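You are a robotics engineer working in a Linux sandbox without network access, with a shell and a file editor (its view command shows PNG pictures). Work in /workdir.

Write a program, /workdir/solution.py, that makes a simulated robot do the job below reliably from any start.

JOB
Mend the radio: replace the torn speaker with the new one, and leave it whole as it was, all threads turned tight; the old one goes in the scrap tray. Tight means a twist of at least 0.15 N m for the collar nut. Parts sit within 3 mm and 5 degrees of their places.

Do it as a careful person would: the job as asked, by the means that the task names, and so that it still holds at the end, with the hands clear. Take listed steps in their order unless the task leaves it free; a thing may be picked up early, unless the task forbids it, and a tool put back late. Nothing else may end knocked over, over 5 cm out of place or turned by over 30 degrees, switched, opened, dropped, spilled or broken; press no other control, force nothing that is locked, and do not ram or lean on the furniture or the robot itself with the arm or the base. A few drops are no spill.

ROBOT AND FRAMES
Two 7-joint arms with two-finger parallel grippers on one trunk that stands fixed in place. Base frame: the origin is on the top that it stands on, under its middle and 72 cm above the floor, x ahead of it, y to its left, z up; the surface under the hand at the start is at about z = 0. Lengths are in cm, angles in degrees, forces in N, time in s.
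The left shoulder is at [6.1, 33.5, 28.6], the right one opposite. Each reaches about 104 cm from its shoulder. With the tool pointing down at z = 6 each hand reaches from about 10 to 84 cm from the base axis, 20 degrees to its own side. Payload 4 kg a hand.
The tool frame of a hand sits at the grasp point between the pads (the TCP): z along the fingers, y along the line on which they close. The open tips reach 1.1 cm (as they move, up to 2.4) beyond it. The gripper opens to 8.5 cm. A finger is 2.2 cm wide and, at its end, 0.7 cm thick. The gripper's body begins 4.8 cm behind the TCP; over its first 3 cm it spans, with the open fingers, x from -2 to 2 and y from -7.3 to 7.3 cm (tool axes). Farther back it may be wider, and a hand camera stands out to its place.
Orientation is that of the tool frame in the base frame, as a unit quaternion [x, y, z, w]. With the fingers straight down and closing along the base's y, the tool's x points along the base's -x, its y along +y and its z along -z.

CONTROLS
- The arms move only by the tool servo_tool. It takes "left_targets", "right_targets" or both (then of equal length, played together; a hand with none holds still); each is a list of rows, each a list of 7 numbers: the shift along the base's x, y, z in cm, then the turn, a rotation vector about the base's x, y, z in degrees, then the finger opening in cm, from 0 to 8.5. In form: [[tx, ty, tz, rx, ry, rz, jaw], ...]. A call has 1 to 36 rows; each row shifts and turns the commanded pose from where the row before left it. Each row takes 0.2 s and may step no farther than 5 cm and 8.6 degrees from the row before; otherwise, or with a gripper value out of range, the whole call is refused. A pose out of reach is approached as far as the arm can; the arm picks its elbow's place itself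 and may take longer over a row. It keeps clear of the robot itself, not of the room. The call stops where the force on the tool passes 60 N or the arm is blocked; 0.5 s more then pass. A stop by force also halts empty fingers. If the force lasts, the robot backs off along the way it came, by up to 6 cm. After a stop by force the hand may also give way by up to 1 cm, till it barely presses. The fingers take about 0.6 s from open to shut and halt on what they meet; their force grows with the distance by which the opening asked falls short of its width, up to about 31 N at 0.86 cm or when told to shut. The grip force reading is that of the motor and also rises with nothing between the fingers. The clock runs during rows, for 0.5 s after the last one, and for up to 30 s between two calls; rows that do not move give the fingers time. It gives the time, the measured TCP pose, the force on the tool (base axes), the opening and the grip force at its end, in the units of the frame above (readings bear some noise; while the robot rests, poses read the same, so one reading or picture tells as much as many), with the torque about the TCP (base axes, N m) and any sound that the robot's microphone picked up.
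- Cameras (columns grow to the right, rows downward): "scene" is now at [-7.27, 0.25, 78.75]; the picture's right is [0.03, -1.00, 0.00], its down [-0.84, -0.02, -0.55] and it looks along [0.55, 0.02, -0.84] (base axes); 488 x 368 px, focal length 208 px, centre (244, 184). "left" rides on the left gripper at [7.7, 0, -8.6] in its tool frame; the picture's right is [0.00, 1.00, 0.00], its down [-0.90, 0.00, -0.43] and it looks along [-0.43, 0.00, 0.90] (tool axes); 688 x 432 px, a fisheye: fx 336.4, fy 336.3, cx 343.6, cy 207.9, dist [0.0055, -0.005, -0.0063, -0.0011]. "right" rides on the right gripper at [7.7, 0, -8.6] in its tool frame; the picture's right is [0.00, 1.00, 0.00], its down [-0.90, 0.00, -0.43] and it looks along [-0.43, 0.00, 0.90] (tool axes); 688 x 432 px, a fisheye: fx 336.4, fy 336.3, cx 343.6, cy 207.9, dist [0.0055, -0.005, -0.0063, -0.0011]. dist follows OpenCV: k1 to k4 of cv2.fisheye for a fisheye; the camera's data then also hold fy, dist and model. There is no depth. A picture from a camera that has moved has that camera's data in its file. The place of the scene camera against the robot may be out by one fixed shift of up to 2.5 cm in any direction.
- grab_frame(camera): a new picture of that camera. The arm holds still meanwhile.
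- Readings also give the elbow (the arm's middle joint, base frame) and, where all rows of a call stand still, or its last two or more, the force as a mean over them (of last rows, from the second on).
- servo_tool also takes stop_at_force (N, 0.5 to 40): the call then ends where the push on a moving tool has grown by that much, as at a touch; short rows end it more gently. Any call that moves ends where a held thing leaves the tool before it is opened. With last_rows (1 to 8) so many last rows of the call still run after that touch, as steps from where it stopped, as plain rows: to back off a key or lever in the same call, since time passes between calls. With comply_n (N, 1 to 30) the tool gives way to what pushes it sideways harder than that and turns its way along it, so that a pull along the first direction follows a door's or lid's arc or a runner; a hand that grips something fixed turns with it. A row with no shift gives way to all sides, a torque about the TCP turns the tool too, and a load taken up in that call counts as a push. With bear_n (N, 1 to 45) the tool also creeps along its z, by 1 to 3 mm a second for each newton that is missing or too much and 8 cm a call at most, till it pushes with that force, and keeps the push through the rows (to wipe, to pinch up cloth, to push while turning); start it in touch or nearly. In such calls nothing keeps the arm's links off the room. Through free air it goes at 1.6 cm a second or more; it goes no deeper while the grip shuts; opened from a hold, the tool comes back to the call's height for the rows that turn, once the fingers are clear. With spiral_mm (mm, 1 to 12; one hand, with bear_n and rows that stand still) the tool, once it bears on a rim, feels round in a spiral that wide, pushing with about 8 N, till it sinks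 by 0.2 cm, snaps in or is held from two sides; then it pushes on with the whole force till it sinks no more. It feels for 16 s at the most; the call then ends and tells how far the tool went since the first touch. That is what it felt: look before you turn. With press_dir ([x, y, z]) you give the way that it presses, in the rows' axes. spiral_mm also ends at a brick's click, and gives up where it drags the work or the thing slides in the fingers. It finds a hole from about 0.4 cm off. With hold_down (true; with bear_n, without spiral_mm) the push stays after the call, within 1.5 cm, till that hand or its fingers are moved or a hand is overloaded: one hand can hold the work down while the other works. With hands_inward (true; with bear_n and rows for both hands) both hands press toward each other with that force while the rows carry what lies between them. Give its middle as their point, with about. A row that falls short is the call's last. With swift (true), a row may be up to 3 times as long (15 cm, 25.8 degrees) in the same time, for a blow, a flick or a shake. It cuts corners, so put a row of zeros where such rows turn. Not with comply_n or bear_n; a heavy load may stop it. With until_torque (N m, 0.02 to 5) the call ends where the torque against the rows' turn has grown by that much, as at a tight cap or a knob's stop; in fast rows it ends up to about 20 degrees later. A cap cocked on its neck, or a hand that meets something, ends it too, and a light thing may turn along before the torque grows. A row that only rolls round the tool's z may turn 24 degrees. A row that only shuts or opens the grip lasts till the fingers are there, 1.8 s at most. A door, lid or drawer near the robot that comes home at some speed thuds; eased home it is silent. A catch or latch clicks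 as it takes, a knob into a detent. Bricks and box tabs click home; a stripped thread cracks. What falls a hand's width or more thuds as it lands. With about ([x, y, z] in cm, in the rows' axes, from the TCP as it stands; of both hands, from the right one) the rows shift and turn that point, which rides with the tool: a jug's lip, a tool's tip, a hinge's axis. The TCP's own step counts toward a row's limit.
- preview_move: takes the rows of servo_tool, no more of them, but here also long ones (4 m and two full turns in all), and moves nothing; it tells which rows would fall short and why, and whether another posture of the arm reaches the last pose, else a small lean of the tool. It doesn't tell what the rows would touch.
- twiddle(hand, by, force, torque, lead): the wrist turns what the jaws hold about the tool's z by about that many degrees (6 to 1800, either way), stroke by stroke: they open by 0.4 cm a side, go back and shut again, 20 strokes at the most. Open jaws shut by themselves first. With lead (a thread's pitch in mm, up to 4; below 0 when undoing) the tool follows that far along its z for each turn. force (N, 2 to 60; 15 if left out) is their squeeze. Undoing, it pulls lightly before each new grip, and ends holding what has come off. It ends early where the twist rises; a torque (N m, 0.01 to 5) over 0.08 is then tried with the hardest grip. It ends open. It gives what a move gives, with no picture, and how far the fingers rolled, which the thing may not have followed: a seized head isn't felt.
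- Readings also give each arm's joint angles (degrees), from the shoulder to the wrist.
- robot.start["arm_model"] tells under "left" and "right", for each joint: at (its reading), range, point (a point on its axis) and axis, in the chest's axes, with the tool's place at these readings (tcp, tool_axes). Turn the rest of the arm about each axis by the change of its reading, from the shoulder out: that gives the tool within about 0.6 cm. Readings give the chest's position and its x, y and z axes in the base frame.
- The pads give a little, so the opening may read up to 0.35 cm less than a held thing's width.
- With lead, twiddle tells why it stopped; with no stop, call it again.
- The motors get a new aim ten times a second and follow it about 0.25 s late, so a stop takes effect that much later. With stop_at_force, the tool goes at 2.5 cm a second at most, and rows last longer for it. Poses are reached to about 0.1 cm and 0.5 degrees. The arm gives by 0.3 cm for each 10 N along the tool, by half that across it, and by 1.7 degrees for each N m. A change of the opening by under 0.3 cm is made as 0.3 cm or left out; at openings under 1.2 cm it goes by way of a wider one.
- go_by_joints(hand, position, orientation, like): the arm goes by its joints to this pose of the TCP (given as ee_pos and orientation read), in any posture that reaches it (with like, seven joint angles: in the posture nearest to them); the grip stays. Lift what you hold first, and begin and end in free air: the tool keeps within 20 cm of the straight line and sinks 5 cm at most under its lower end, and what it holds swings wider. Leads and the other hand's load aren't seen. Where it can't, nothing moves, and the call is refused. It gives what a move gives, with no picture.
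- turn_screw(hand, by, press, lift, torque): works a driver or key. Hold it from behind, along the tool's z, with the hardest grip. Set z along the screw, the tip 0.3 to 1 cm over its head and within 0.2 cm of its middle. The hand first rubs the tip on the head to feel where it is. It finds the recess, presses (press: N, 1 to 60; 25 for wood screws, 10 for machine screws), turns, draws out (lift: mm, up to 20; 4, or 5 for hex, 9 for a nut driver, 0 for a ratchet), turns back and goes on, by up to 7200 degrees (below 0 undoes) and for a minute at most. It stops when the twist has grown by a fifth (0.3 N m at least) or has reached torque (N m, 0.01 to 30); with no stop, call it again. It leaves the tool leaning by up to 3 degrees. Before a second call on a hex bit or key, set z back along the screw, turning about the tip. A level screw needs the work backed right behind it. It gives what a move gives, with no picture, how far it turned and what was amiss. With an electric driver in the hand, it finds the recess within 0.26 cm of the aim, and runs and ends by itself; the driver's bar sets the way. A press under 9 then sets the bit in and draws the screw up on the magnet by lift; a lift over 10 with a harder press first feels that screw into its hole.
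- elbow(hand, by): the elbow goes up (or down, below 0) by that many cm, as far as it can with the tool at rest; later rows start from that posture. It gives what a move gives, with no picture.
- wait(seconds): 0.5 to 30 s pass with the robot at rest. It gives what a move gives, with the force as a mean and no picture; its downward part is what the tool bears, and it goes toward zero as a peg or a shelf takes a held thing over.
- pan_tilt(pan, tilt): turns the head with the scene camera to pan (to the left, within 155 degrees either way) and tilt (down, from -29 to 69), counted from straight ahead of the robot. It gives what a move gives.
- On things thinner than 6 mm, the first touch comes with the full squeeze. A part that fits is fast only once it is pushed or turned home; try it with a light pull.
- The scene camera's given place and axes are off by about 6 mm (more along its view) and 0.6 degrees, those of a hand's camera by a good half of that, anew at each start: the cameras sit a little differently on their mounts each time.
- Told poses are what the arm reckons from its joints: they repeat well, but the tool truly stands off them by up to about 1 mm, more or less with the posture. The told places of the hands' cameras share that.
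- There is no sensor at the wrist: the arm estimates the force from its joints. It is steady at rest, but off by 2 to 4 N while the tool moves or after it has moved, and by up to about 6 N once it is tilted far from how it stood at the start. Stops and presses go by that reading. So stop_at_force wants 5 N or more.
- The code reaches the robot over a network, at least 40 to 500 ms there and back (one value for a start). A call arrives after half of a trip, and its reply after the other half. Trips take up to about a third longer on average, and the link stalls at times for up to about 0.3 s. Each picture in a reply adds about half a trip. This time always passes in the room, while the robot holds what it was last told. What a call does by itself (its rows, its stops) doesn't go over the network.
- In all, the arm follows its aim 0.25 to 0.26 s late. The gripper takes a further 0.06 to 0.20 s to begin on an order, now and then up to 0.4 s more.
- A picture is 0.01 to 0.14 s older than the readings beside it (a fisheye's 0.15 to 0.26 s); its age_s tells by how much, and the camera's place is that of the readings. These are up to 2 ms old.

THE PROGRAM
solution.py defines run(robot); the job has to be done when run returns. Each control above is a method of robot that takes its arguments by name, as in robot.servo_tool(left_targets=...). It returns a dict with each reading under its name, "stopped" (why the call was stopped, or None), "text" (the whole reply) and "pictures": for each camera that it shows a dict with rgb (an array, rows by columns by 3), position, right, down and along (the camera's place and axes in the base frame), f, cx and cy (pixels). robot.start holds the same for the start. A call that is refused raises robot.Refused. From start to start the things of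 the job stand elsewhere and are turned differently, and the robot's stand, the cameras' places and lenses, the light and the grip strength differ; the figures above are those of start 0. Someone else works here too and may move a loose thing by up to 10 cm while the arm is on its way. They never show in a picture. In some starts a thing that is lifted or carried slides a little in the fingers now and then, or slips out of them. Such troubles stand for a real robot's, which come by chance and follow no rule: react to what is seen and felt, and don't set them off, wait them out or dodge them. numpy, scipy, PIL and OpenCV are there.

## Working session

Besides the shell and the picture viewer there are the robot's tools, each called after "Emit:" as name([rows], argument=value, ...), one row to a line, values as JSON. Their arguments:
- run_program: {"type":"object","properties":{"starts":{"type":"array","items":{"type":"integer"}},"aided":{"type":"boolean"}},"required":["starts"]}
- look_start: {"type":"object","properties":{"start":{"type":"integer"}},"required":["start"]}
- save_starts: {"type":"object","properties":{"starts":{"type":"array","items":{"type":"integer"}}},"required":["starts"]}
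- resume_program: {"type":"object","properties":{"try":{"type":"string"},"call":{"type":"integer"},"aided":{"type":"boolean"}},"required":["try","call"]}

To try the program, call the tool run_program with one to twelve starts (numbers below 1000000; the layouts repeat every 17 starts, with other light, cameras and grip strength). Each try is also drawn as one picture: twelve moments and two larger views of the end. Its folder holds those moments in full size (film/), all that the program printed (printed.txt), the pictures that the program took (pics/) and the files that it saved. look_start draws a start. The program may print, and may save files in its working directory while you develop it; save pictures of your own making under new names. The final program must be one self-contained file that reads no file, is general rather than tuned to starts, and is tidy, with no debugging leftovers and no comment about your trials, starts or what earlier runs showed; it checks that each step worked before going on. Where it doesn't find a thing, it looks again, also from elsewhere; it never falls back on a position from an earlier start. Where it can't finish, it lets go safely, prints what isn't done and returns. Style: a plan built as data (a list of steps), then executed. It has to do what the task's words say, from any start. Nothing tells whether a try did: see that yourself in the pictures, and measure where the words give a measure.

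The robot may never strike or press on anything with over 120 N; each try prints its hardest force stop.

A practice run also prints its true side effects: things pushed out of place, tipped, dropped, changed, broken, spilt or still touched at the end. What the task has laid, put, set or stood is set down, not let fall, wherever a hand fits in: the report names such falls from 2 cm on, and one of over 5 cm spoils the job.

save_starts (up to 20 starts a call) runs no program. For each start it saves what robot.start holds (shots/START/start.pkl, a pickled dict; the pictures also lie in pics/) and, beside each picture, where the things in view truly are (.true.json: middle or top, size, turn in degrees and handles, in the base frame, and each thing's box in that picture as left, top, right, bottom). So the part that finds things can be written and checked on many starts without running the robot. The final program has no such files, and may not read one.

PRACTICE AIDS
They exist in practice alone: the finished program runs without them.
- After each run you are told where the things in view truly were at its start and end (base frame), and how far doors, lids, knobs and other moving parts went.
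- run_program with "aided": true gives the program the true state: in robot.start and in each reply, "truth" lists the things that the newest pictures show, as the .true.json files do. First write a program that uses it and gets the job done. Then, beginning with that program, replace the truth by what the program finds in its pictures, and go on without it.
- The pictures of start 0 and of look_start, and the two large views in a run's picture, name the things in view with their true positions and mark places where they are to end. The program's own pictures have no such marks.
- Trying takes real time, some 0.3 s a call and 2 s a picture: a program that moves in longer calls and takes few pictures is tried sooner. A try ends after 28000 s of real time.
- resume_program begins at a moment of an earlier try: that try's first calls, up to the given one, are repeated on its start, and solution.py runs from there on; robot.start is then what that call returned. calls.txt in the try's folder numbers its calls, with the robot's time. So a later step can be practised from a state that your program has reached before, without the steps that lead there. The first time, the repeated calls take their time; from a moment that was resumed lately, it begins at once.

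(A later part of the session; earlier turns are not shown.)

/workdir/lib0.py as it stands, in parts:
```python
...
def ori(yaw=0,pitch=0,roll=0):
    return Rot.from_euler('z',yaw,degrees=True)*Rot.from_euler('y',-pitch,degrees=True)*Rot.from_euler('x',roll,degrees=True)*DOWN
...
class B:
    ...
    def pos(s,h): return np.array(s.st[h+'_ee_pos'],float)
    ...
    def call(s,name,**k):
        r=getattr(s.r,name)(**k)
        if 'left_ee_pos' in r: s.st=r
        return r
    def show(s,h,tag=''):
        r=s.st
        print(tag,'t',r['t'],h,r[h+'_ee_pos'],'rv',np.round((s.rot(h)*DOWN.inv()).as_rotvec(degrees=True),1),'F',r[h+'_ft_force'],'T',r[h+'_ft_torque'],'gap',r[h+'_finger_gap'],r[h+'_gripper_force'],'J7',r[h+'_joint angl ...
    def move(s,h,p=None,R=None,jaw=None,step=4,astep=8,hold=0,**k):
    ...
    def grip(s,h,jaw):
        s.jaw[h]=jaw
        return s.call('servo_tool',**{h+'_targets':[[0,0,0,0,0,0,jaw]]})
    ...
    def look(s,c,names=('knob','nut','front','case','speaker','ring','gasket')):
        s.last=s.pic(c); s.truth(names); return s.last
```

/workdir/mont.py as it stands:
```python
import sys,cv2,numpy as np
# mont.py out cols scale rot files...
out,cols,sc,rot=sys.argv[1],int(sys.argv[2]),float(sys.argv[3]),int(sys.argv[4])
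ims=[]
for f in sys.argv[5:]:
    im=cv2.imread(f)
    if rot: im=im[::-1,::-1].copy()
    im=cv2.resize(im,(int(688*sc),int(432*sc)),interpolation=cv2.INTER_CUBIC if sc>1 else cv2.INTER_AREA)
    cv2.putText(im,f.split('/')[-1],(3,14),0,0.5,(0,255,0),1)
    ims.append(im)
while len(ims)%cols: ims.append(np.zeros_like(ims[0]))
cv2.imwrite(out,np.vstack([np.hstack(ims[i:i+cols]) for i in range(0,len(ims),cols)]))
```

View /workdir/m1.png

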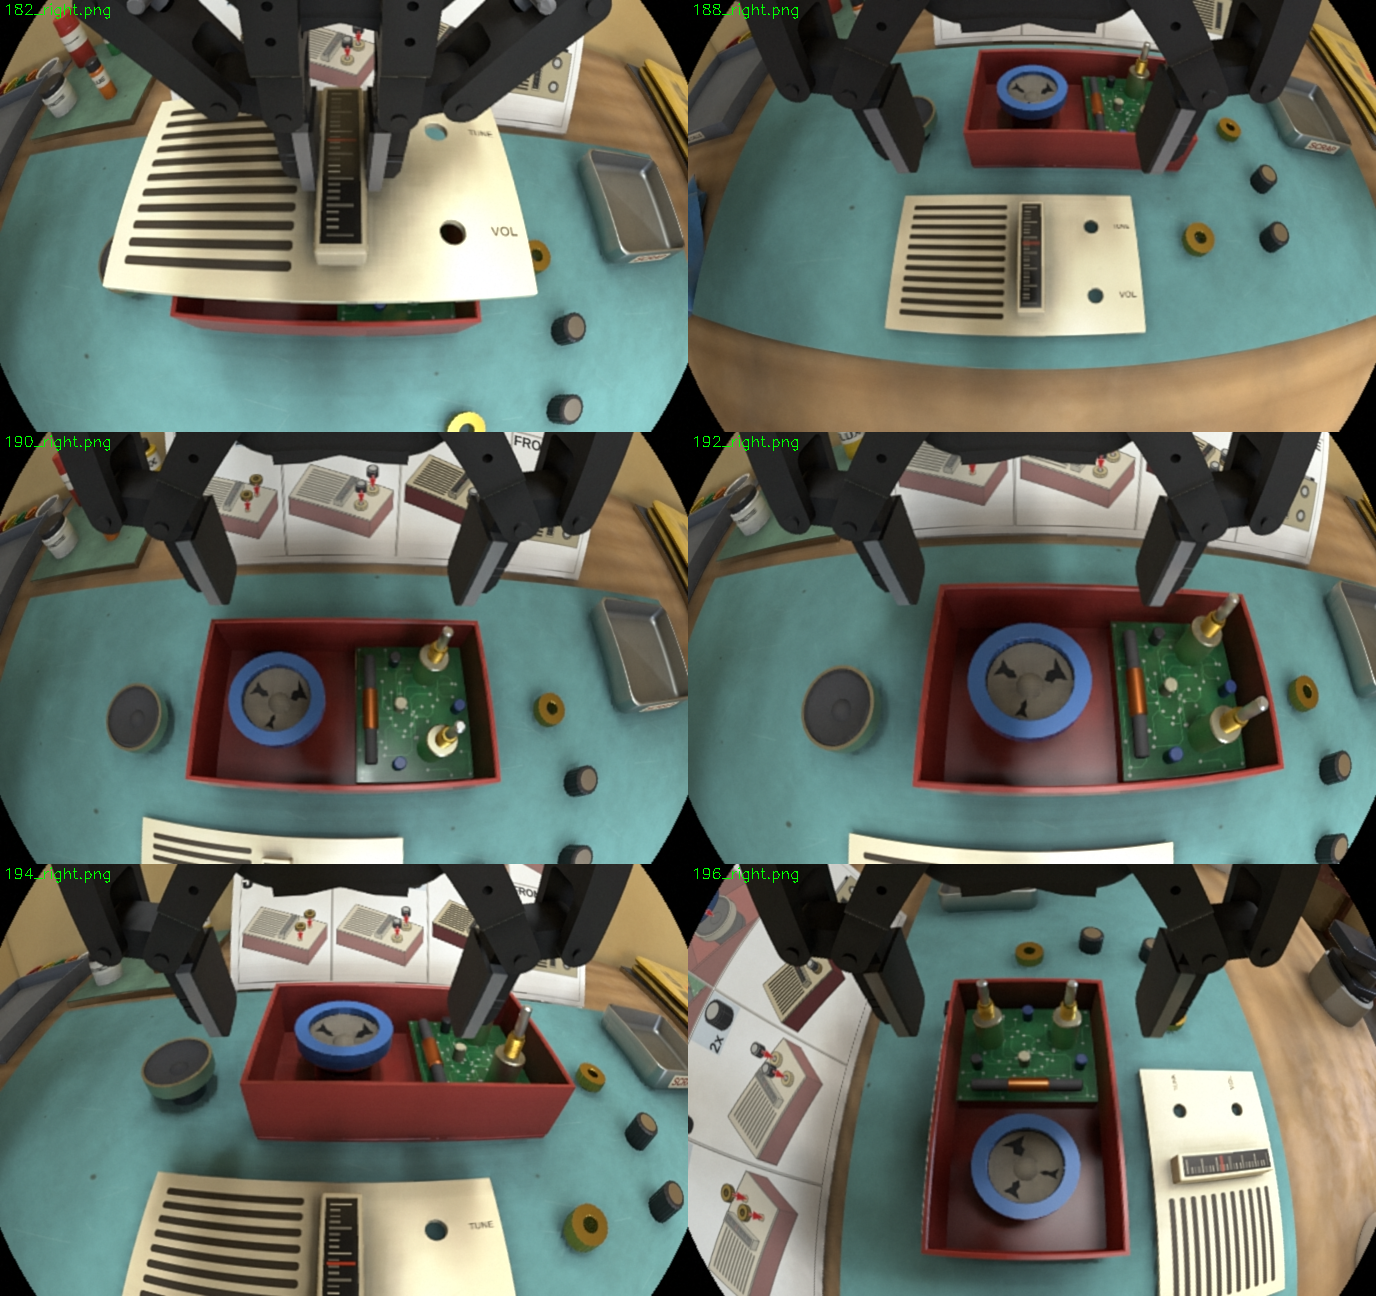

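```bash
cd /workdir; cat > e8.py <<'E'
def run(robot):
    b=B(robot); b.jaw['left']=0; b.jaw['right']=7
    L,R='left','right'; h=R
    c=np.array([42.15,21.0,0])
    b.move(h,c+[0,0,11],ori(0),jaw=6.8); b.look(h,())
    b.move(h,c+[0,0,6.7],ori(0),step=1,stop_at_force=8); b.show(h)
    b.grip(h,0); b.show(h,'ring'); b.look(h,('ring',))
    b.move(h,b.pos(h)+[0,0,0.4],hold=2); b.show(h)
    b.move(h,b.pos(h)+[0,0,0.6],hold=2); b.show(h); b.look(h,('ring','torn','case'))
    if b.st['right_ft_force'][2]<-4: return
    b.move(h,b.pos(h)+[0,0,4],step=1); b.show(h); b.look(h,('ring','torn','case'))
    b.move(h,[42.15,21,13]); b.move(h,[50.5,1.5,13]); b.move(h,[50.5,1.5,4]); b.show(h)
    b.move(h,[50.5,1.5,2.5],step=0.2,stop_at_force=6); b.show(h,'set')
    b.grip(h,6.8); b.move(h,[50.5,1.5,13]); b.look(h,('ring',))
    b.move(h,c+[0,0,13],jaw=6.2); b.look(h,())
    b.move(h,c+[0,0,6.3],ori(0),step=1,stop_at_force=8); b.show(h)
    b.grip(h,0); b.show(h,'spk'); b.look(h,('torn',))
    b.move(h,b.pos(h)+[0,0,0.4],hold=2); b.show(h)
    b.move(h,b.pos(h)+[0,0,0.6],hold=2); b.show(h); b.look(h,('torn','case'))
    if b.st['right_ft_force'][2]<-4: return
    b.move(h,b.pos(h)+[0,0,6],step=1); b.show(h); b.look(h,('torn','case'))
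    b.move(h,[46.5,-13,14]); b.move(h,[46.5,-13,6.6])
    b.move(h,[46.5,-13,5],step=0.2,stop_at_force=6); b.show(h,'set')
    b.grip(h,6.2); b.move(h,[46.5,-13,14]); b.look(h,('torn',))
    h=L
    b.move(h,[44,21,13],ori(0),jaw=6.5); b.look(h,())
    b.move(h,[40.8,31.8,13]); b.move(h,[40.8,31.8,5.3]); b.grip(h,0); b.show(h,'new'); b.look(h,('new',))
    b.move(h,[40.8,31.8,12]); b.look(h,('new',)); b.move(h,c+[0,0,12])
    for dx in (0.45,0.3,0.15,0):
        b.move(h,c+[dx,0,8]); b.move(h,c+[dx,0,5.8],step=0.3,stop_at_force=7); b.show(h,f'dx {dx}'); b.look(h,('new','case'))
        if b.pos(h)[2]<6.6: break
        b.move(h,b.pos(h)+[0,0,0.5])
E
cat lib0.py e8.py > solution.py
```

```text
(no output)
```

Emit:
resume_program(try="009_start0", call=164, aided=true)

```text
start 0: the program ran to its end; ended at 552 s after 53 calls; force stops 0; side effects: rd speaker is still touched; picture: runs/010_start0/film.png
truly, at the start (base frame, cm): new speaker middle [40.8, 31.8, 2.7], turned -94.0 degrees; radio front middle [42.0, 17.0, 6.5], turned -90.0 degrees; collar nut middle [39.4, 11.4, 6.8], turned -90.0 degrees; radio knob middle [39.4, 11.4, 8.6], turned -90.0 degrees; collar nut middle [44.6, 11.4, 6.8], turned -90.0 degrees; radio knob middle [44.6, 11.4, 8.6], turned -90.0 degrees; scrap tray top [46.5, -13.0, 1.6], turned -90.0 degrees; scrap tray middle [46.5, -13.0, 2.6], turned -90.0 degrees; glue tube middle [63.0, 45.0, 4.2], turned -90.0 degrees; radio leaflet middle [66.5, 12.2, 13.3], turned -91.0 degrees; paste jar middle [63.0, 54.0, 3.6], turned -90.0 degrees; radio case middle [42.4, 17.0, 5.1], turned -90.0 degrees; supplies mat middle [68.0, 49.5, 0.6], turned -90.0 degrees; flux bottle middle [73.5, 42.7, 4.7], turned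 -90.0 degrees; solder tube middle [73.5, 49.5, 4.7], turned -90.0 degrees; contact spray can middle [73.5, 56.3, 6.2], turned -90.0 degrees
truly, at the end (base frame, cm): new speaker middle [42.2, 21.0, 3.7], turned -94.0 degrees; speaker ring middle [50.5, 1.5, 1.7], turned -90.0 degrees; radio front middle [28.5, 22.2, 2.3], turned -90.0 degrees; collar nut middle [30.0, 8.0, 1.8], turned -46.0 degrees; radio knob middle [30.0, 0.0, 2.2], turned -90.0 degrees; collar nut middle [42.0, 1.1, 1.8], turned 75.0 degrees; radio knob middle [36.0, -1.0, 2.2], turned -90.0 degrees; torn speaker middle [46.5, -13.0, 3.1], turned -90.0 degrees; scrap tray top [46.5, -13.0, 1.6], turned -90.0 degrees; radio case middle [42.5, 17.0, 5.1], turned -90.0 degrees; teal work mat middle [38.0, 17.0, 0.6], turned -90.0 degrees; scrap tray middle [46.5, -13.0, 2.6], turned -90.0 degrees; radio leaflet middle [66.5, 12.2, 13.3], turned -91.0 degrees; glue tube middle [63.0, 45.0, 4.2], turned -90.0 degrees; flux bottle middle [73.5, 42.7, 4.7], turned -90.0 degrees; supplies mat middle [68.0, 49.5, 0.6], turned -90.0 degrees
 0.2] F [0.2, 1.4, -0.5] T [-0.09, 0.11, 0.06] gap 4.99 30.4 J7 94.4 stop  
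      torn speaker [42.2, 21.0, 3.7] [5.0, 5.0, 2.9] yaw -90.0 tilt 0 [2.2, 5.1] 
 t 521.5 right [42.14, 21.01, 6.69] rv [ 0.1 -0.1  0.1] F [-0.1, 1.2, -1.0] T [-0.02, 0.1, -0.01] gap 4.99 31.0 J7 94.5 stop  
 t 522.7 right [42.18, 21.01, 7.36] rv [ 0.1 -0.1  0.1] F [-0.2, 1.2, -0.8] T [-0.11, 0.05, -0.02] gap 4.99 30.1 J7 94.8 stop  
      torn speaker [42.2, 21.0, 4.7] [5.0, 5.0, 2.9] yaw -90.0 tilt 0 [3.2, 6.2] 
      radio case [42.5, 17.0, 5.1] [18.0, 11.3, 7.8] yaw -90.0 tilt 0 [1.2, 9.0] 
 t 524.6 right [42.16, 21.02, 13.3] rv [0.1 0.  0.2] F [0.9, 0.2, -0.5] T [-0.02, 0.2, -0.2] gap 4.99 30.9 J7 97.0 stop  
      torn speaker [42.2, 21.0, 10.6] [5.0, 5.0, 2.9] yaw -90.0 tilt 0 [9.2, 12.1] 
      radio case [42.5, 17.0, 5.1] [18.0, 11.3, 7.8] yaw -90.0 tilt 0 [1.2, 9.0] 
set t 530.3 right [46.48, -12.99, 5.7] rv [0.1 0.  0.2] F [0.2, 0.1, -0.2] T [0.14, 0.06, -0.07] gap 4.99 30.5 J7 94.6 stop stopped in row 8 (right hand): the force on the tool changed 
      torn speaker [46.5, -13.0, 3.1] [5.0, 5.0, 2.9] yaw -90.0 tilt 0 [1.6, 4.5] 
new t 538.9 left [40.9, 31.82, 5.36] rv [ 0.   0.  -0.1] F [-1.6, 0.2, 0.4] T [-0.08, -0.28, -0.01] gap 4.99 30.5 J7 -138.5 stop  
      new speaker [40.8, 31.8, 2.7] [5.0, 5.0, 2.9] yaw -94.0 tilt 0 [1.2, 4.1] 
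      new speaker [40.7, 31.8, 9.3] [5.0, 5.0, 2.9] yaw -94.0 tilt 0 [7.8, 10.7] 
dx 0.45 t 544.1 left [42.43, 20.94, 7.13] rv [-0.1  0.2 -0.1] F [-2.9, 1.3, 2.4] T [-0.25, -0.1, 0.06] gap 4.99 31.1 J7 -157.7 stop stopped in row 6 (left hand): the force on the tool changed  
      new speaker [42.3, 20.9, 4.4] [5.0, 5.0, 2.9] yaw -94.0 tilt 0 [3.0, 5.9] 
      radio case [42.5, 17.0, 5.1] [18.0, 11.3, 7.8] yaw -90.0 tilt 0 [1.2, 9.0] 
dx 0.3 t 547.6 left [42.35, 20.95, 7.05] rv [-0.1  0.3 -0.1] F [-3.2, 1.7, -0.9] T [-0.38, -0.18, 0.17] gap 4.99 31.4 J7 -157.6 stop stopped in row 6 (left hand): the force on the tool changed  
      new speaker [42.2, 21.0, 4.3] [5.0, 5.0, 2.9] yaw -94.0 tilt 0 [2.9, 5.8] 
      radio case [42.5, 17.0, 5.1] [18.0, 11.3, 7.8] yaw -90.0 tilt 0 [1.2, 9.0] 
dx 0.15 t 551.6 left [42.3, 21.03, 6.38] rv [-0.1  0.1 -0.1] F [-1.4, 2.0, 0.8] T [-0.23, -0.25, 0.08] gap 4.99 31.1 J7 -156.5 stop stopped in row 8 (left hand): the force on the tool changed  
      new speaker [42.2, 21.0, 3.7] [5.0, 5.0, 2.9] yaw -94.0 tilt 0 [2.2, 5.1] 
      radio case [42.5, 17.0, 5.1] [18.0, 11.3, 7.8] yaw -90.0 tilt 0 [1.2, 9.0]
```

```bash
cd /workdir; d=$(ls -d runs/* | tail -1); echo $d; head -30 $d/printed.txt | cut -c1-300;  tail -2 $d/calls.txt; ls $d/pics/*.png | tail -16
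```

```text
runs/010_start0
 t 498.5 right [42.19, 21.0, 6.72] rv [ 0.2 -0.1  0.1] F [-0.4, -0.1, 0.4] T [0.12, -0.11, 0.09] gap 6.84 0.1 J7 94.4 stop  
ring t 500.2 right [42.18, 21.01, 6.73] rv [ 0.2 -0.1 -0.3] F [0.2, -0.4, 1.0] T [0.17, -0.01, 0.09] gap 5.8 30.8 J7 94.0 stop  
      speaker ring [42.2, 21.0, 5.1] [5.8, 5.8, 1.0] yaw -90.0 tilt 0 [4.6, 5.6] 
 t 501.6 right [42.17, 20.99, 7.07] rv [ 0.2 -0.1 -0.3] F [0.7, 0.4, 0.0] T [-0.02, 0.06, 0.01] gap 5.8 30.7 J7 94.1 stop  
 t 502.8 right [42.17, 20.97, 7.75] rv [ 0.2 -0.1 -0.3] F [0.9, 0.5, 0.2] T [-0.02, 0.05, -0.09] gap 5.8 31.5 J7 94.3 stop  
      speaker ring [42.1, 21.0, 6.1] [5.8, 5.8, 1.0] yaw -90.0 tilt 0 [5.6, 6.6] 
      torn speaker [42.2, 21.0, 3.7] [5.0, 5.0, 2.9] yaw -90.0 tilt 0 [2.2, 5.1] 
      radio case [42.5, 17.0, 5.1] [18.0, 11.3, 7.8] yaw -90.0 tilt 0 [1.2, 9.0] 
 t 504.5 right [42.15, 21.02, 11.72] rv [ 0.2 -0.1 -0.3] F [0.7, 1.5, -1.1] T [-0.11, 0.12, -0.14] gap 5.8 30.6 J7 95.7 stop  
      speaker ring [42.2, 21.0, 10.1] [5.8, 5.8, 1.0] yaw -90.0 tilt 0 [9.6, 10.6] 
      torn speaker [42.2, 21.0, 3.7] [5.0, 5.0, 2.9] yaw -90.0 tilt 0 [2.2, 5.1] 
      radio case [42.5, 17.0, 5.1] [18.0, 11.3, 7.8] yaw -90.0 tilt 0 [1.2, 9.0] 
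 t 508.5 right [50.55, 1.53, 3.96] rv [ 0.2 -0.1 -0.3] F [-0.6, 0.1, -0.5] T [0.12, 0.02, -0.03] gap 5.8 31.2 J7 97.3 stop  
set t 510.5 right [50.53, 1.51, 3.3] rv [ 0.1 -0.1 -0.3] F [-0.1, -0.2, 0.1] T [0.25, 0.12, 0.02] gap 5.8 30.7 J7 97.2 stop stopped in row 7 (right hand): the force on the tool changed 
      speaker ring [50.5, 1.5, 1.7] [5.8, 5.8, 1.0] yaw -90.0 tilt 0 [1.2, 2.2] 
 t 518.2 right [42.15, 21.03, 6.32] rv [ 0.2 -0.1  0.1] F [0.0, 1.8, -0.5] T [-0.14, 0.08, 0.05] gap 6.19 0.1 J7 94.4 stop  
spk t 520.1 right [42.14, 21.02, 6.33] rv [ 0.1 -0.1  0.2] F [0.2, 1.4, -0.5] T [-0.09, 0.11, 0.06] gap 4.99 30.4 J7 94.4 stop  
      torn speaker [42.2, 21.0, 3.7] [5.0, 5.0, 2.9] yaw -90.0 tilt 0 [2.2, 5.1] 
 t 521.5 right [42.14, 21.01, 6.69] rv [ 0.1 -0.1  0.1] F [-0.1, 1.2, -1.0] T [-0.02, 0.1, -0.01] gap 4.99 31.0 J7 94.5 stop  
 t 522.7 right [42.18, 21.01, 7.36] rv [ 0.1 -0.1  0.1] F [-0.2, 1.2, -0.8] T [-0.11, 0.05, -0.02] gap 4.99 30.1 J7 94.8 stop  
      torn speaker [42.2, 21.0, 4.7] [5.0, 5.0, 2.9] yaw -90.0 tilt 0 [3.2, 6.2] 
      radio case [42.5, 17.0, 5.1] [18.0, 11.3, 7.8] yaw -90.0 tilt 0 [1.2, 9.0] 
 t 524.6 right [42.16, 21.02, 13.3] rv [0.1 0.  0.2] F [0.9, 0.2, -0.5] T [-0.02, 0.2, -0.2] gap 4.99 30.9 J7 97.0 stop  
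      torn speaker [42.2, 21.0, 10.6] [5.0, 5.0, 2.9] yaw -90.0 tilt 0 [9.2, 12.1] 
      radio case [42.5, 17.0, 5.1] [18.0, 11.3, 7.8] yaw -90.0 tilt 0 [1.2, 9.0] 
set t 530.3 right [46.48, -12.99, 5.7] rv [0.1 0.  0.2] F [0.2, 0.1, -0.2] T [0.14, 0.06, -0.07] gap 4.99 30.5 J7 94.6 stop stopped in row 8 (right hand): the force on the tool changed 
      torn speaker [46.5, -13.0, 3.1] [5.0, 5.0, 2.9] yaw -90.0 tilt 0 [1.6, 4.5] 
new t 538.9 left [40.9, 31.82, 5.36] rv [ 0.   0.  -0.1] F [-1.6, 0.2, 0.4] T [-0.08, -0.28, -0.01] gap 4.99 30.5 J7 -138.5 stop  
      new speaker [40.8, 31.8, 2.7] [5.0, 5.0, 2.9] yaw -94.0 tilt 0 [1.2, 4.1] 
      new speaker [40.7, 31.8, 9.3] [5.0, 5.0, 2.9] yaw -94.0 tilt 0 [7.8, 10.7] 
216 551.6 s servo_tool
217 551.7 s grab_frame
runs/010_start0/pics/200_right.png
runs/010_start0/pics/203_right.png
runs/010_start0/pics/206_right.png
runs/010_start0/pics/208_right.png
runs/010_start0/pics/215_right.png
runs/010_start0/pics/217_right.png
runs/010_start0/pics/221_right.png
runs/010_start0/pics/224_right.png
runs/010_start0/pics/226_right.png
runs/010_start0/pics/232_right.png
runs/010_start0/pics/234_left.png
runs/010_start0/pics/238_left.png
runs/010_start0/pics/240_left.png
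runs/010_start0/pics/244_left.png
runs/010_start0/pics/249_left.png
runs/010_start0/pics/253_left.png
```

```bash
cd /workdir; p=runs/010_start0/pics; python3 mont.py m1.png 3 0.85 1 $p/208_right.png $p/215_right.png $p/217_right.png $p/226_right.png $p/232_right.png $p/234_left.png $p/238_left.png $p/240_left.png $p/253_left.png
```

```text
(no output)
```

View /workdir/m1.png

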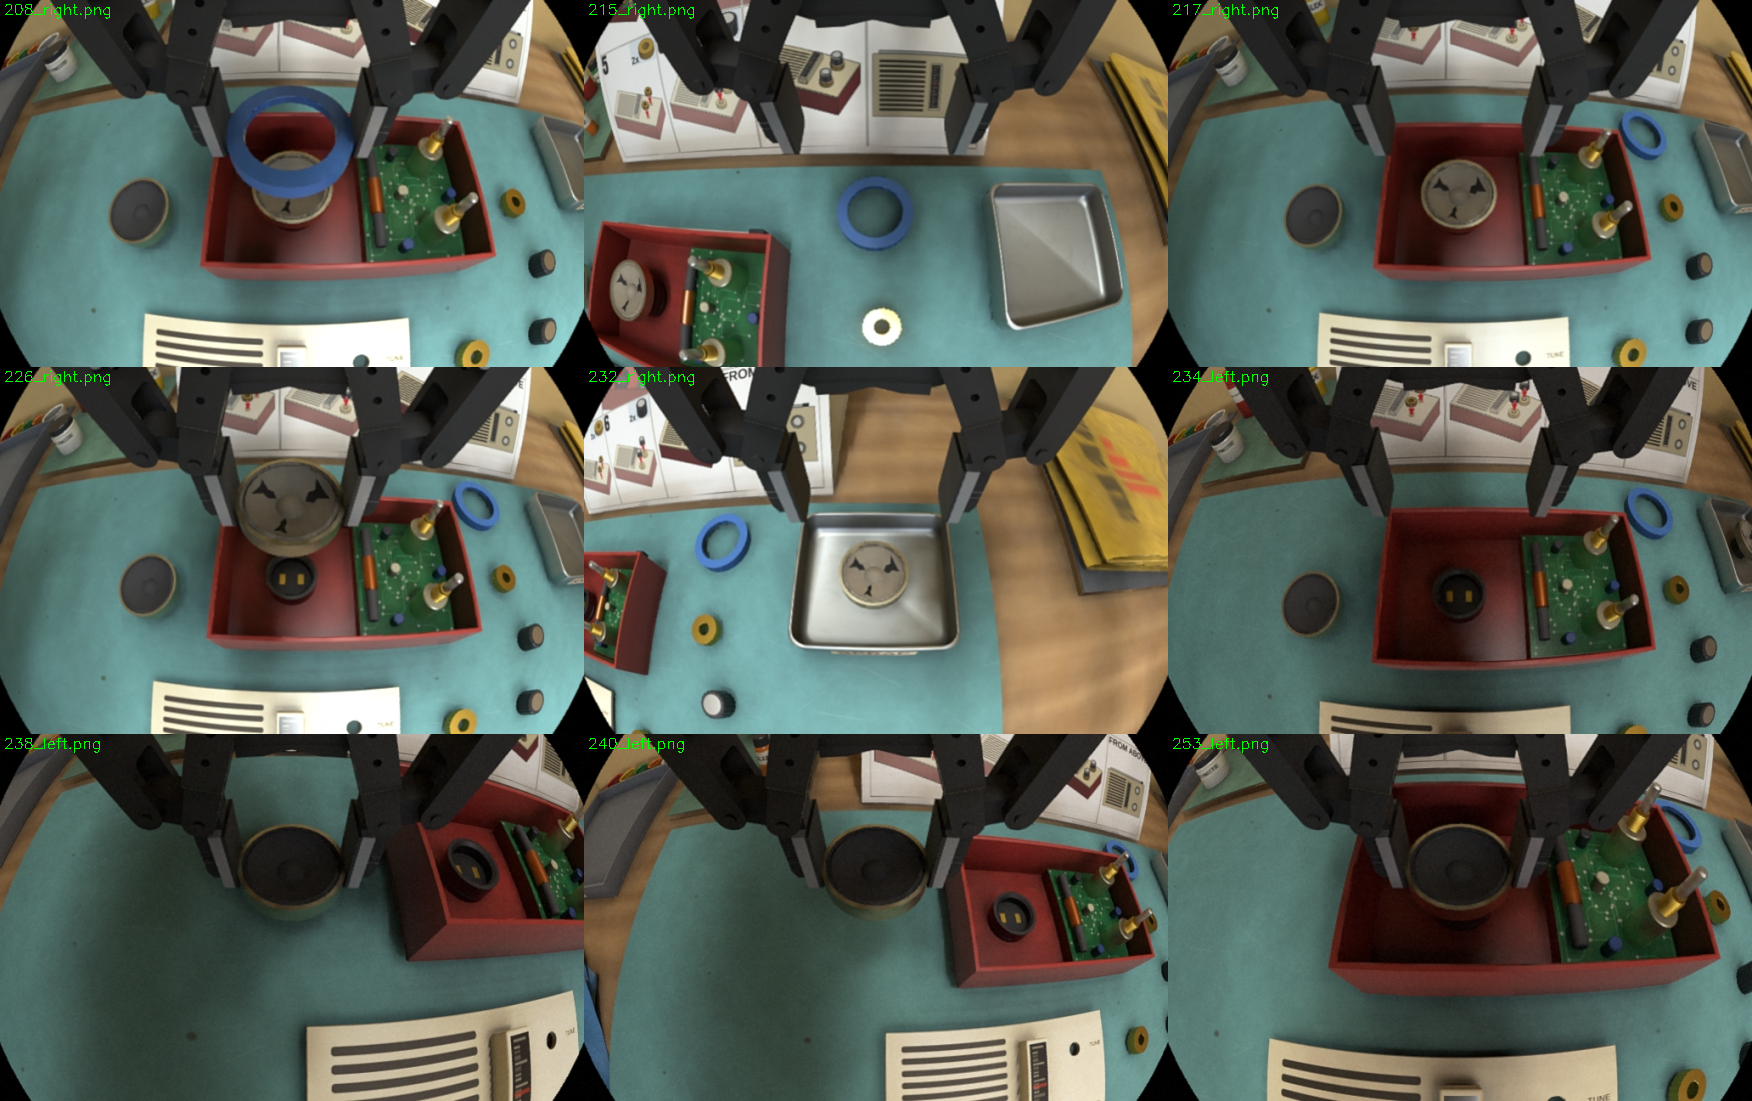

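```bash
cd /workdir; cat > e9.py <<'E'
def run(robot):
    b=B(robot); b.jaw['left']=0; b.jaw['right']=6.8
    L,R='left','right'; h=L
    c=np.array([42.15,21.0,0])
    b.move(L,c+[0,0,14],step=1.5); b.move(L,[40,16,24],ori(-90,60)); 
    b.move(R,[40,2,19],ori(90,65),jaw=8.5); b.show(R); b.look(R,())
    b.move(R,[40,-6,20],ori(0,0),jaw=6.8)
    b.move(L,c+[0,0,14],ori(0)); b.move(L,c+[0,0,7.6]); 
    b.move(L,c+[0,0,5.8],step=0.3,stop_at_force=8); b.show(L); 
    b.call('servo_tool',left_targets=[[0]*7]*3,bear_n=12); b.show(L,'press'); b.look(L,('new',))
    b.grip(L,6.2); b.move(L,c+[0,0,14]); b.look(L,('new',)); b.move(L,[42,38,22],ori(-90,40),jaw=0)
    h=R
    b.move(h,[50.5,1.5,13]); b.move(h,[50.5,1.5,3.33]); b.grip(h,0); b.show(h,'ring')
    b.move(h,[50.5,1.5,13]); b.move(h,c+[0,0,13]); b.look(h,('ring',))
    for dx in (0.3,0.15,0):
        b.move(h,c+[dx,0,7.8]); b.move(h,c+[dx,0,6.2],step=0.3,stop_at_force=8); b.show(h,f'dx {dx}'); b.look(h,('ring',))
        if b.pos(h)[2]<6.9: break
        b.move(h,b.pos(h)+[0,0,0.5])
    b.grip(h,6.8); b.move(h,c+[0,0,14]); b.look(h,('ring','case'))
    b.move(h,[28.55,21,14],jaw=3.2); b.move(h,[28.55,21,4.6]); b.grip(h,0); b.show(h,'front')
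    b.move(h,[28.55,21,14.5]); b.move(h,[42.1,15.85,14.5]); b.look(h,('front',))
    for dx in (0.5,0.35,0.2,0.1,0):
        b.move(h,[42.1+dx,15.85,12.6]); b.move(h,[42.1+dx,15.85,8.3],step=0.4,stop_at_force=8); b.show(h,f'dx {dx}'); b.look(h,('front','case'))
        if b.pos(h)[2]<8.95: break
        b.move(h,b.pos(h)+[0,0,0.5])
    b.grip(h,3.4); b.move(h,[42.1,15.85,14]); b.look(h,('front','case'))
E
cat lib0.py e9.py > solution.py
```

```text
(no output)
```

Emit:
resume_program(try="010_start0", call=217, aided=true)

```text
start 0: the program ran to its end; ended at 627 s after 58 calls; force stops 0; side effects: none; picture: runs/011_start0/film.png
truly, at the start (base frame, cm): new speaker middle [40.8, 31.8, 2.7], turned -94.0 degrees; radio front middle [42.0, 17.0, 6.5], turned -90.0 degrees; collar nut middle [39.4, 11.4, 6.8], turned -90.0 degrees; radio knob middle [39.4, 11.4, 8.6], turned -90.0 degrees; collar nut middle [44.6, 11.4, 6.8], turned -90.0 degrees; radio knob middle [44.6, 11.4, 8.6], turned -90.0 degrees; scrap tray top [46.5, -13.0, 1.6], turned -90.0 degrees; scrap tray middle [46.5, -13.0, 2.6], turned -90.0 degrees; glue tube middle [63.0, 45.0, 4.2], turned -90.0 degrees; radio leaflet middle [66.5, 12.2, 13.3], turned -91.0 degrees; paste jar middle [63.0, 54.0, 3.6], turned -90.0 degrees; radio case middle [42.4, 17.0, 5.1], turned -90.0 degrees; supplies mat middle [68.0, 49.5, 0.6], turned -90.0 degrees; flux bottle middle [73.5, 42.7, 4.7], turned -90.0 degrees; solder tube middle [73.5, 49.5, 4.7], turned -90.0 degrees; contact spray can middle [73.5, 56.3, 6.2], turned -90.0 degrees
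truly, at the end (base frame, cm): new speaker middle [42.1, 21.0, 3.7], turned -94.0 degrees; speaker ring middle [42.2, 21.0, 5.1], turned -90.0 degrees; radio front middle [42.2, 17.0, 6.5], turned -90.0 degrees; collar nut middle [30.0, 8.0, 1.8], turned -46.0 degrees; radio knob middle [30.0, 0.0, 2.2], turned -90.0 degrees; collar nut middle [42.0, 1.1, 1.8], turned 75.0 degrees; radio knob middle [36.0, -1.0, 2.2], turned -90.0 degrees; torn speaker middle [46.5, -13.0, 3.1], turned -90.0 degrees; scrap tray top [46.5, -13.0, 1.6], turned -90.0 degrees; radio case middle [42.5, 17.0, 5.1], turned -90.0 degrees; teal work mat middle [38.0, 17.0, 0.6], turned -90.0 degrees; radio leaflet middle [66.5, 12.2, 13.3], turned -91.0 degrees; glue tube middle [63.0, 45.0, 4.2], turned -90.0 degrees; scrap tray middle [46.5, -13.0, 2.6], turned -90.0 degrees; paste jar middle [63.0, 54.0, 3.6], turned -90.0 degrees; supplies mat middle [68.0, 49.5, 0.6], turned -90.0 degrees
.15 t 594.1 right [42.37, 21.04, 6.97] rv [0.5 0.1 0.1] F [1.2, 1.2, 0.1] T [-0.08, 0.2, -0.07] gap 5.8 31.0 J7 95.0 stop stopped in row 6 (right hand): the force on the tool changed 
      speaker ring [42.3, 21.1, 5.4] [5.8, 5.8, 1.0] yaw -90.0 tilt 6 [4.6, 6.2] 
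dx 0 t 598.0 right [42.17, 20.94, 6.72] rv [0.5 0.  0.1] F [0.5, 1.0, 1.1] T [-0.03, -0.01, -0.03] gap 5.8 30.7 J7 94.6 stop stopped in row 6 (right hand): the force on the tool changed 
      speaker ring [42.2, 21.0, 5.1] [5.8, 5.8, 1.0] yaw -90.0 tilt 1 [4.6, 5.7] 
      speaker ring [42.2, 21.0, 5.1] [5.8, 5.8, 1.0] yaw -90.0 tilt 0 [4.6, 5.6] 
      radio case [42.5, 17.0, 5.1] [18.0, 11.3, 7.8] yaw -90.0 tilt 0 [1.2, 9.0] 
front t 605.0 right [28.52, 20.99, 4.59] rv [0.3 0.  0.1] F [0.5, 0.9, -0.2] T [-0.06, 0.08, -0.09] gap 1.8 31.0 J7 72.6 stop  
      radio front [42.0, 17.1, 12.2] [18.0, 10.6, 2.2] yaw -90.0 tilt 0 [11.1, 13.3] 
dx 0.5 t 611.6 right [42.67, 15.73, 11.91] rv [0.3 0.  0.1] F [-0.3, 1.2, 0.3] T [-0.09, 0.11, -0.17] gap 1.8 30.9 J7 93.0 stop stopped in row 4 (right hand): the force on the tool changed 
      radio front [42.7, 16.9, 9.6] [18.0, 10.6, 2.2] yaw -90.0 tilt 1 [8.4, 10.9] 
      radio case [42.5, 17.0, 5.1] [18.0, 11.3, 7.8] yaw -90.0 tilt 0 [1.2, 9.0] 
dx 0.35 t 615.0 right [42.49, 15.89, 11.86] rv [0.5 0.  0.1] F [1.4, 0.8, -0.2] T [-0.05, 0.25, -0.1] gap 1.84 30.7 J7 92.9 stop stopped in row 5 (right hand): the force on the tool changed 
      radio front [42.5, 17.1, 9.6] [18.0, 10.6, 2.2] yaw -90.0 tilt 2 [8.2, 11.0] 
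      radio case [42.5, 17.0, 5.1] [18.0, 11.3, 7.8] yaw -90.0 tilt 0 [1.2, 9.0] 
dx 0.2 t 619.4 right [42.29, 15.86, 9.92] rv [0.5 0.  0.1] F [0.7, 0.8, -0.8] T [0.04, 0.14, -0.21] gap 1.84 31.4 J7 92.1 stop stopped in row 10 (right hand): the force on the tool change 
      radio front [42.3, 17.1, 7.6] [18.0, 10.6, 2.2] yaw -90.0 tilt 3 [6.1, 9.2] 
      radio case [42.5, 17.0, 5.1] [18.0, 11.3, 7.8] yaw -90.0 tilt 0 [1.2, 9.0] 
dx 0.1 t 624.3 right [42.21, 15.82, 8.72] rv [ 0.7  0.1 -0.1] F [-0.3, 0.4, 3.0] T [-0.1, 0.09, 0.08] gap 1.8 31.0 J7 91.3 stop stopped in row 11 (right hand): the force on the tool change 
      radio front [42.2, 17.0, 6.5] [18.0, 10.6, 2.2] yaw -90.0 tilt 0 [5.4, 7.6] 
      radio case [42.5, 17.0, 5.1] [18.0, 11.3, 7.8] yaw -90.0 tilt 0 [1.2, 9.0] 
      radio front [42.2, 17.0, 6.5] [18.0, 10.6, 2.2] yaw -90.0 tilt 0 [5.4, 7.6] 
      radio case [42.5, 17.0, 5.1] [18.0, 11.3, 7.8] yaw -90.0 tilt 0 [1.2, 9.0]
```

```bash
cd /workdir; d=$(ls -d runs/* | tail -1); echo $d; head -18 $d/printed.txt | cut -c1-300;  tail -2 $d/calls.txt; python3 mont.py m1.png 2 1 1 $(ls $d/pics/*.png | head -1) $(ls $d/pics/*.png | tail -1);  ls $d/pics/*.png | head -5
```

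```text
runs/011_start0
 t 560.7 right [39.9, 2.12, 19.07] rv [ 50.1 -51.   78.8] F [-0.7, -0.5, -1.2] T [0.5, -0.23, 0.04] gap 8.52 0.2 J7 175.7 stop  
 t 571.4 left [42.21, 20.99, 6.39] rv [-0.1 -0.1  0.2] F [0.8, 0.1, 3.9] T [0.14, 0.02, 0.08] gap 4.99 30.6 J7 -155.0 stop stopped in row 7 (left hand): the force on the tool changed  
press t 572.6 left [42.2, 20.99, 6.37] rv [-0.2 -0.2  0.2] F [0.3, 0.4, 11.4] T [0.16, 0.04, 0.07] gap 4.99 31.2 J7 -154.8 stop  
      new speaker [42.1, 21.0, 3.6] [5.0, 5.0, 2.9] yaw -94.0 tilt 0 [2.2, 5.1] 
      new speaker [42.1, 21.0, 3.7] [5.0, 5.0, 2.9] yaw -94.0 tilt 0 [2.2, 5.1] 
ring t 583.4 right [50.51, 1.48, 3.34] rv [0.5 0.1 0.1] F [0.8, 1.1, -0.3] T [-0.06, 0.06, -0.07] gap 5.8 31.1 J7 97.8 stop  
      speaker ring [42.1, 21.1, 11.3] [5.8, 5.8, 1.0] yaw -90.0 tilt 0 [10.8, 11.8] 
dx 0.3 t 590.4 right [42.5, 21.03, 7.05] rv [0.5 0.1 0.1] F [0.4, -0.2, 0.2] T [0.19, 0.06, -0.12] gap 5.8 30.8 J7 95.2 stop stopped in row 6 (right hand): the force on the tool changed 
      speaker ring [42.5, 21.0, 5.4] [5.8, 5.8, 1.0] yaw -90.0 tilt 7 [4.6, 6.3] 
dx 0.15 t 594.1 right [42.37, 21.04, 6.97] rv [0.5 0.1 0.1] F [1.2, 1.2, 0.1] T [-0.08, 0.2, -0.07] gap 5.8 31.0 J7 95.0 stop stopped in row 6 (right hand): the force on the tool changed 
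      speaker ring [42.3, 21.1, 5.4] [5.8, 5.8, 1.0] yaw -90.0 tilt 6 [4.6, 6.2] 
dx 0 t 598.0 right [42.17, 20.94, 6.72] rv [0.5 0.  0.1] F [0.5, 1.0, 1.1] T [-0.03, -0.01, -0.03] gap 5.8 30.7 J7 94.6 stop stopped in row 6 (right hand): the force on the tool changed 
      speaker ring [42.2, 21.0, 5.1] [5.8, 5.8, 1.0] yaw -90.0 tilt 1 [4.6, 5.7] 
      speaker ring [42.2, 21.0, 5.1] [5.8, 5.8, 1.0] yaw -90.0 tilt 0 [4.6, 5.6] 
      radio case [42.5, 17.0, 5.1] [18.0, 11.3, 7.8] yaw -90.0 tilt 0 [1.2, 9.0] 
front t 605.0 right [28.52, 20.99, 4.59] rv [0.3 0.  0.1] F [0.5, 0.9, -0.2] T [-0.06, 0.08, -0.09] gap 1.8 31.0 J7 72.6 stop  
      radio front [42.0, 17.1, 12.2] [18.0, 10.6, 2.2] yaw -90.0 tilt 0 [11.1, 13.3] 
dx 0.5 t 611.6 right [42.67, 15.73, 11.91] rv [0.3 0.  0.1] F [-0.3, 1.2, 0.3] T [-0.09, 0.11, -0.17] gap 1.8 30.9 J7 93.0 stop stopped in row 4 (right hand): the force on the tool changed 
274 626.5 s servo_tool
275 626.5 s grab_frame
runs/011_start0/pics/255_left.png
runs/011_start0/pics/259_right.png
runs/011_start0/pics/265_left.png
runs/011_start0/pics/268_left.png
runs/011_start0/pics/276_right.png
```

```bash
cd /workdir; p=runs/011_start0/pics; python3 mont.py m1.png 2 1 1 $p/259_right.png $(ls $p/*.png | tail -7 | head -1)
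```

```text
(no output)
```

View /workdir/m1.png

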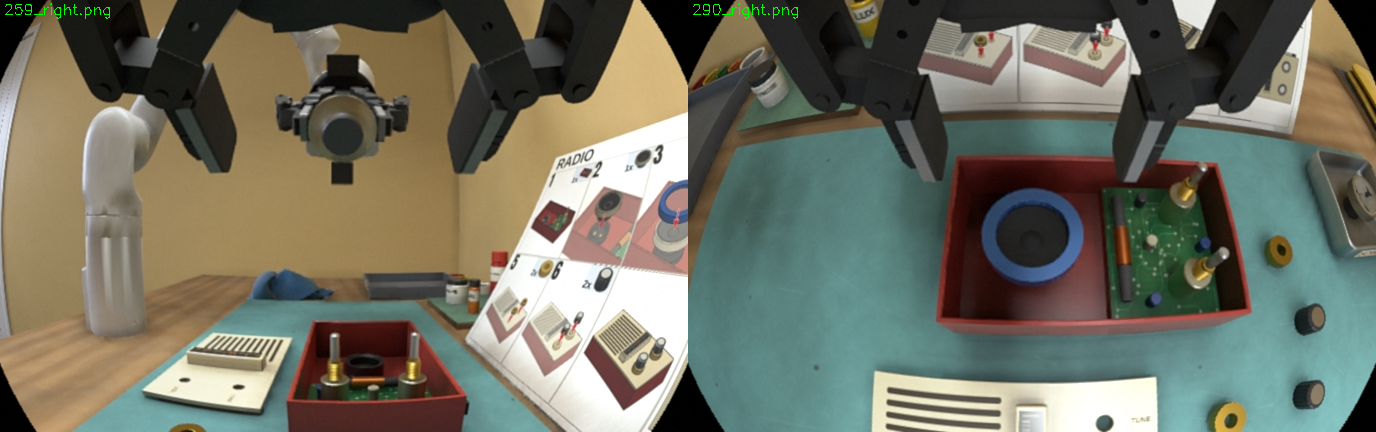

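```bash
cd /workdir; cat > e10.py <<'E'
def run(robot):
    b=B(robot); b.jaw['left']=0; b.jaw['right']=3.6
    L,R='left','right'; h=R
    Rh=ori(-90,40); zt=Rh.apply([0,0,1]); tip=np.array([42.1,21.5,6.2])
    b.move(R,[30,8,14])
    b.move(L,tip-2.4*zt+[0,0,1.2],Rh)
    b.call('servo_tool',left_targets=[[0]*7]*2,bear_n=20,press_dir=[0,0,-1],hold_down=True); b.show(L,'hold')
    b.move(h,[30,8,3.8]); b.grip(h,0); b.show(h,'nut'); b.move(h,[30,8,14]); b.look(h,('nut',))
    c=np.array([39.55,11.4,0])
    b.move(h,c+[0,0,14],ori(0))
    for dx in (0.4,0.25,0.12,0):
        b.move(h,c+[dx,0,12.2]); b.move(h,c+[dx,0,8.8],step=0.4,stop_at_force=7); b.show(h,f'dx {dx}'); b.look(h,('nut',))
        if b.pos(h)[2]<9.5: break
        b.move(h,b.pos(h)+[0,0,0.5])
    b.move(h,c+[0,0,b.pos(h)[2]],ori(75)); b.show(h); b.look(h,('nut',))
    b.call('servo_tool',right_targets=[[0,0,0,0,0,-24,0]]*10,bear_n=6); b.show(h,'first'); b.look(h,('nut',))
    b.call('servo_tool',right_targets=[[0,0,0.2,0,0,0,0]]*2); b.show(h,'pull')
    b.call('servo_tool',right_targets=[[0,0,-0.4,0,0,0,0]]); 
    for i in range(12):
        b.call('servo_tool',right_targets=[[0,0,0,0,0,0,3.5]]+[[0,0,0,0,0,24,3.5]]*10)
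        b.move(h,c+[0,0,max(8.85,9.4-0.067*(i+1))],jaw=3.5)
        b.call('servo_tool',right_targets=[[0,0,0,0,0,0,0]]+[[0,0,-0.1/15,0,0,-24,0]]*10,until_torque=0.2); b.show(h,f'turn {i}')
        if i>=6 or b.st['stopped']: b.look(h,('nut',))
        if b.st['stopped']: break
E
cat lib0.py e10.py > solution.py
```

```text
(no output)
```

Emit:
resume_program(try="011_start0", call=275, aided=true)

```text
start 0: the program ran to its end; ended at 671 s after 34 calls; force stops 0; side effects: rd case is still touched; rd front is still touched; picture: runs/012_start0/film.png
truly, at the start (base frame, cm): new speaker middle [40.8, 31.8, 2.7], turned -94.0 degrees; radio front middle [42.0, 17.0, 6.5], turned -90.0 degrees; collar nut middle [39.4, 11.4, 6.8], turned -90.0 degrees; radio knob middle [39.4, 11.4, 8.6], turned -90.0 degrees; collar nut middle [44.6, 11.4, 6.8], turned -90.0 degrees; radio knob middle [44.6, 11.4, 8.6], turned -90.0 degrees; scrap tray top [46.5, -13.0, 1.6], turned -90.0 degrees; scrap tray middle [46.5, -13.0, 2.6], turned -90.0 degrees; glue tube middle [63.0, 45.0, 4.2], turned -90.0 degrees; radio leaflet middle [66.5, 12.2, 13.3], turned -91.0 degrees; paste jar middle [63.0, 54.0, 3.6], turned -90.0 degrees; radio case middle [42.4, 17.0, 5.1], turned -90.0 degrees; supplies mat middle [68.0, 49.5, 0.6], turned -90.0 degrees; flux bottle middle [73.5, 42.7, 4.7], turned -90.0 degrees; solder tube middle [73.5, 49.5, 4.7], turned -90.0 degrees; contact spray can middle [73.5, 56.3, 6.2], turned -90.0 degrees
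truly, at the end (base frame, cm): new speaker middle [42.2, 21.0, 3.6], turned -96.0 degrees; speaker ring middle [42.2, 20.9, 5.1], turned -90.0 degrees; radio front middle [42.2, 17.0, 6.5], turned -90.0 degrees; collar nut middle [30.0, 7.8, 1.8], turned -45.0 degrees; radio knob middle [30.0, 0.0, 2.1], turned -90.0 degrees; collar nut middle [42.0, 1.1, 1.8], turned 75.0 degrees; radio knob middle [36.0, -1.0, 2.1], turned -90.0 degrees; torn speaker middle [46.5, -13.0, 3.0], turned -90.0 degrees; scrap tray top [46.5, -13.0, 1.6], turned -90.0 degrees; radio case middle [42.6, 16.9, 5.1], turned -90.0 degrees; teal work mat middle [38.0, 17.0, 0.6], turned -90.0 degrees; radio leaflet middle [66.5, 12.2, 13.3], turned -91.0 degrees; scrap tray middle [46.5, -13.0, 2.6], turned -90.0 degrees; flux bottle middle [73.5, 42.7, 4.7], turned -90.0 degrees; paste jar middle [63.0, 54.0, 3.6], turned -90.0 degrees; supplies mat middle [68.0, 49.5, 0.6], turned -90.0 degrees
, 1.1, 1.8] [2.6, 2.6, 1.2] yaw 75.0 tilt 0 [1.2, 2.4] 
dx 0.4 t 637.5 right [39.96, 11.41, 11.38] rv [0.1 0.1 0.1] F [-0.4, 0.2, 0.5] T [0.11, -0.11, 0.13] gap 0.0 23.2 J7 87.0 stop stopped in row 5 (right hand): the force on the tool changed 
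      collar nut [30.0, 7.8, 1.8] [2.6, 2.6, 1.2] yaw -45.0 tilt 0 [1.2, 2.4] 
      collar nut [42.0, 1.1, 1.8] [2.6, 2.6, 1.2] yaw 75.0 tilt 0 [1.2, 2.4] 
dx 0.25 t 641.0 right [39.75, 11.4, 11.37] rv [0.1 0.1 0.1] F [0.4, 0.4, 0.5] T [0.05, 0.03, 0.03] gap 0.0 23.6 J7 86.8 stop stopped in row 5 (right hand): the force on the tool changed 
      collar nut [30.0, 7.8, 1.8] [2.6, 2.6, 1.2] yaw -45.0 tilt 0 [1.2, 2.4] 
      collar nut [42.0, 1.1, 1.8] [2.6, 2.6, 1.2] yaw 75.0 tilt 0 [1.2, 2.4] 
dx 0.12 t 645.7 right [39.63, 11.39, 11.38] rv [0.1 0.1 0.1] F [1.0, 0.8, -0.7] T [-0.02, 0.15, 0.06] gap 0.0 23.7 J7 86.7 stop stopped in row 4 (right hand): the force on the tool changed 
      collar nut [30.0, 7.8, 1.8] [2.6, 2.6, 1.2] yaw -45.0 tilt 0 [1.2, 2.4] 
      collar nut [42.0, 1.1, 1.8] [2.6, 2.6, 1.2] yaw 75.0 tilt 0 [1.2, 2.4] 
dx 0 t 648.9 right [39.48, 11.4, 11.37] rv [0.1 0.1 0.1] F [0.9, 1.0, 0.1] T [-0.04, 0.11, -0.03] gap 0.0 23.5 J7 86.6 stop stopped in row 4 (right hand): the force on the tool changed 
      collar nut [30.0, 7.8, 1.8] [2.6, 2.6, 1.2] yaw -45.0 tilt 0 [1.2, 2.4] 
      collar nut [42.0, 1.1, 1.8] [2.6, 2.6, 1.2] yaw 75.0 tilt 0 [1.2, 2.4] 
 t 652.5 right [39.53, 11.41, 11.84] rv [ 0.2 -0.2 74.8] F [0.0, 0.5, -0.3] T [0.06, -0.08, -0.08] gap 0.0 23.2 J7 158.4 stop  
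      collar nut [30.0, 7.8, 1.8] [2.6, 2.6, 1.2] yaw -45.0 tilt 0 [1.2, 2.4] 
      collar nut [42.0, 1.1, 1.8] [2.6, 2.6, 1.2] yaw 75.0 tilt 0 [1.2, 2.4] 
first t 659.4 right [39.68, 11.47, 11.37] rv [   0.     0.5 -165.3] F [1.3, 1.8, 2.9] T [-0.17, -0.06, 0.02] gap 0.0 23.3 J7 -57.0 stop  
      collar nut [30.0, 7.8, 1.8] [2.6, 2.6, 1.2] yaw -45.0 tilt 0 [1.2, 2.4] 
      collar nut [42.0, 1.1, 1.8] [2.6, 2.6, 1.2] yaw 75.0 tilt 0 [1.2, 2.4] 
pull t 660.6 right [39.58, 11.46, 11.37] rv [   0.2    0.5 -165.3] F [1.6, 0.4, 1.2] T [0.0, -0.14, -0.04] gap 0.0 23.2 J7 -57.2 stop  
turn 0 t 670.7 right [39.6, 11.36, 9.59] rv [ -0.1  -0.3 -17.8] F [1.4, 0.9, -0.2] T [-0.06, 0.1, 0.1] gap 0.6 30.3 J7 89.1 stop stopped in row 6 (right hand): the torque grew by the amount 
      collar nut [30.0, 7.8, 1.8] [2.6, 2.6, 1.2] yaw -45.0 tilt 0 [1.2, 2.4] 
      collar nut [42.0, 1.1, 1.8] [2.6, 2.6, 1.2] yaw 75.0 tilt 0 [1.2, 2.4]
```

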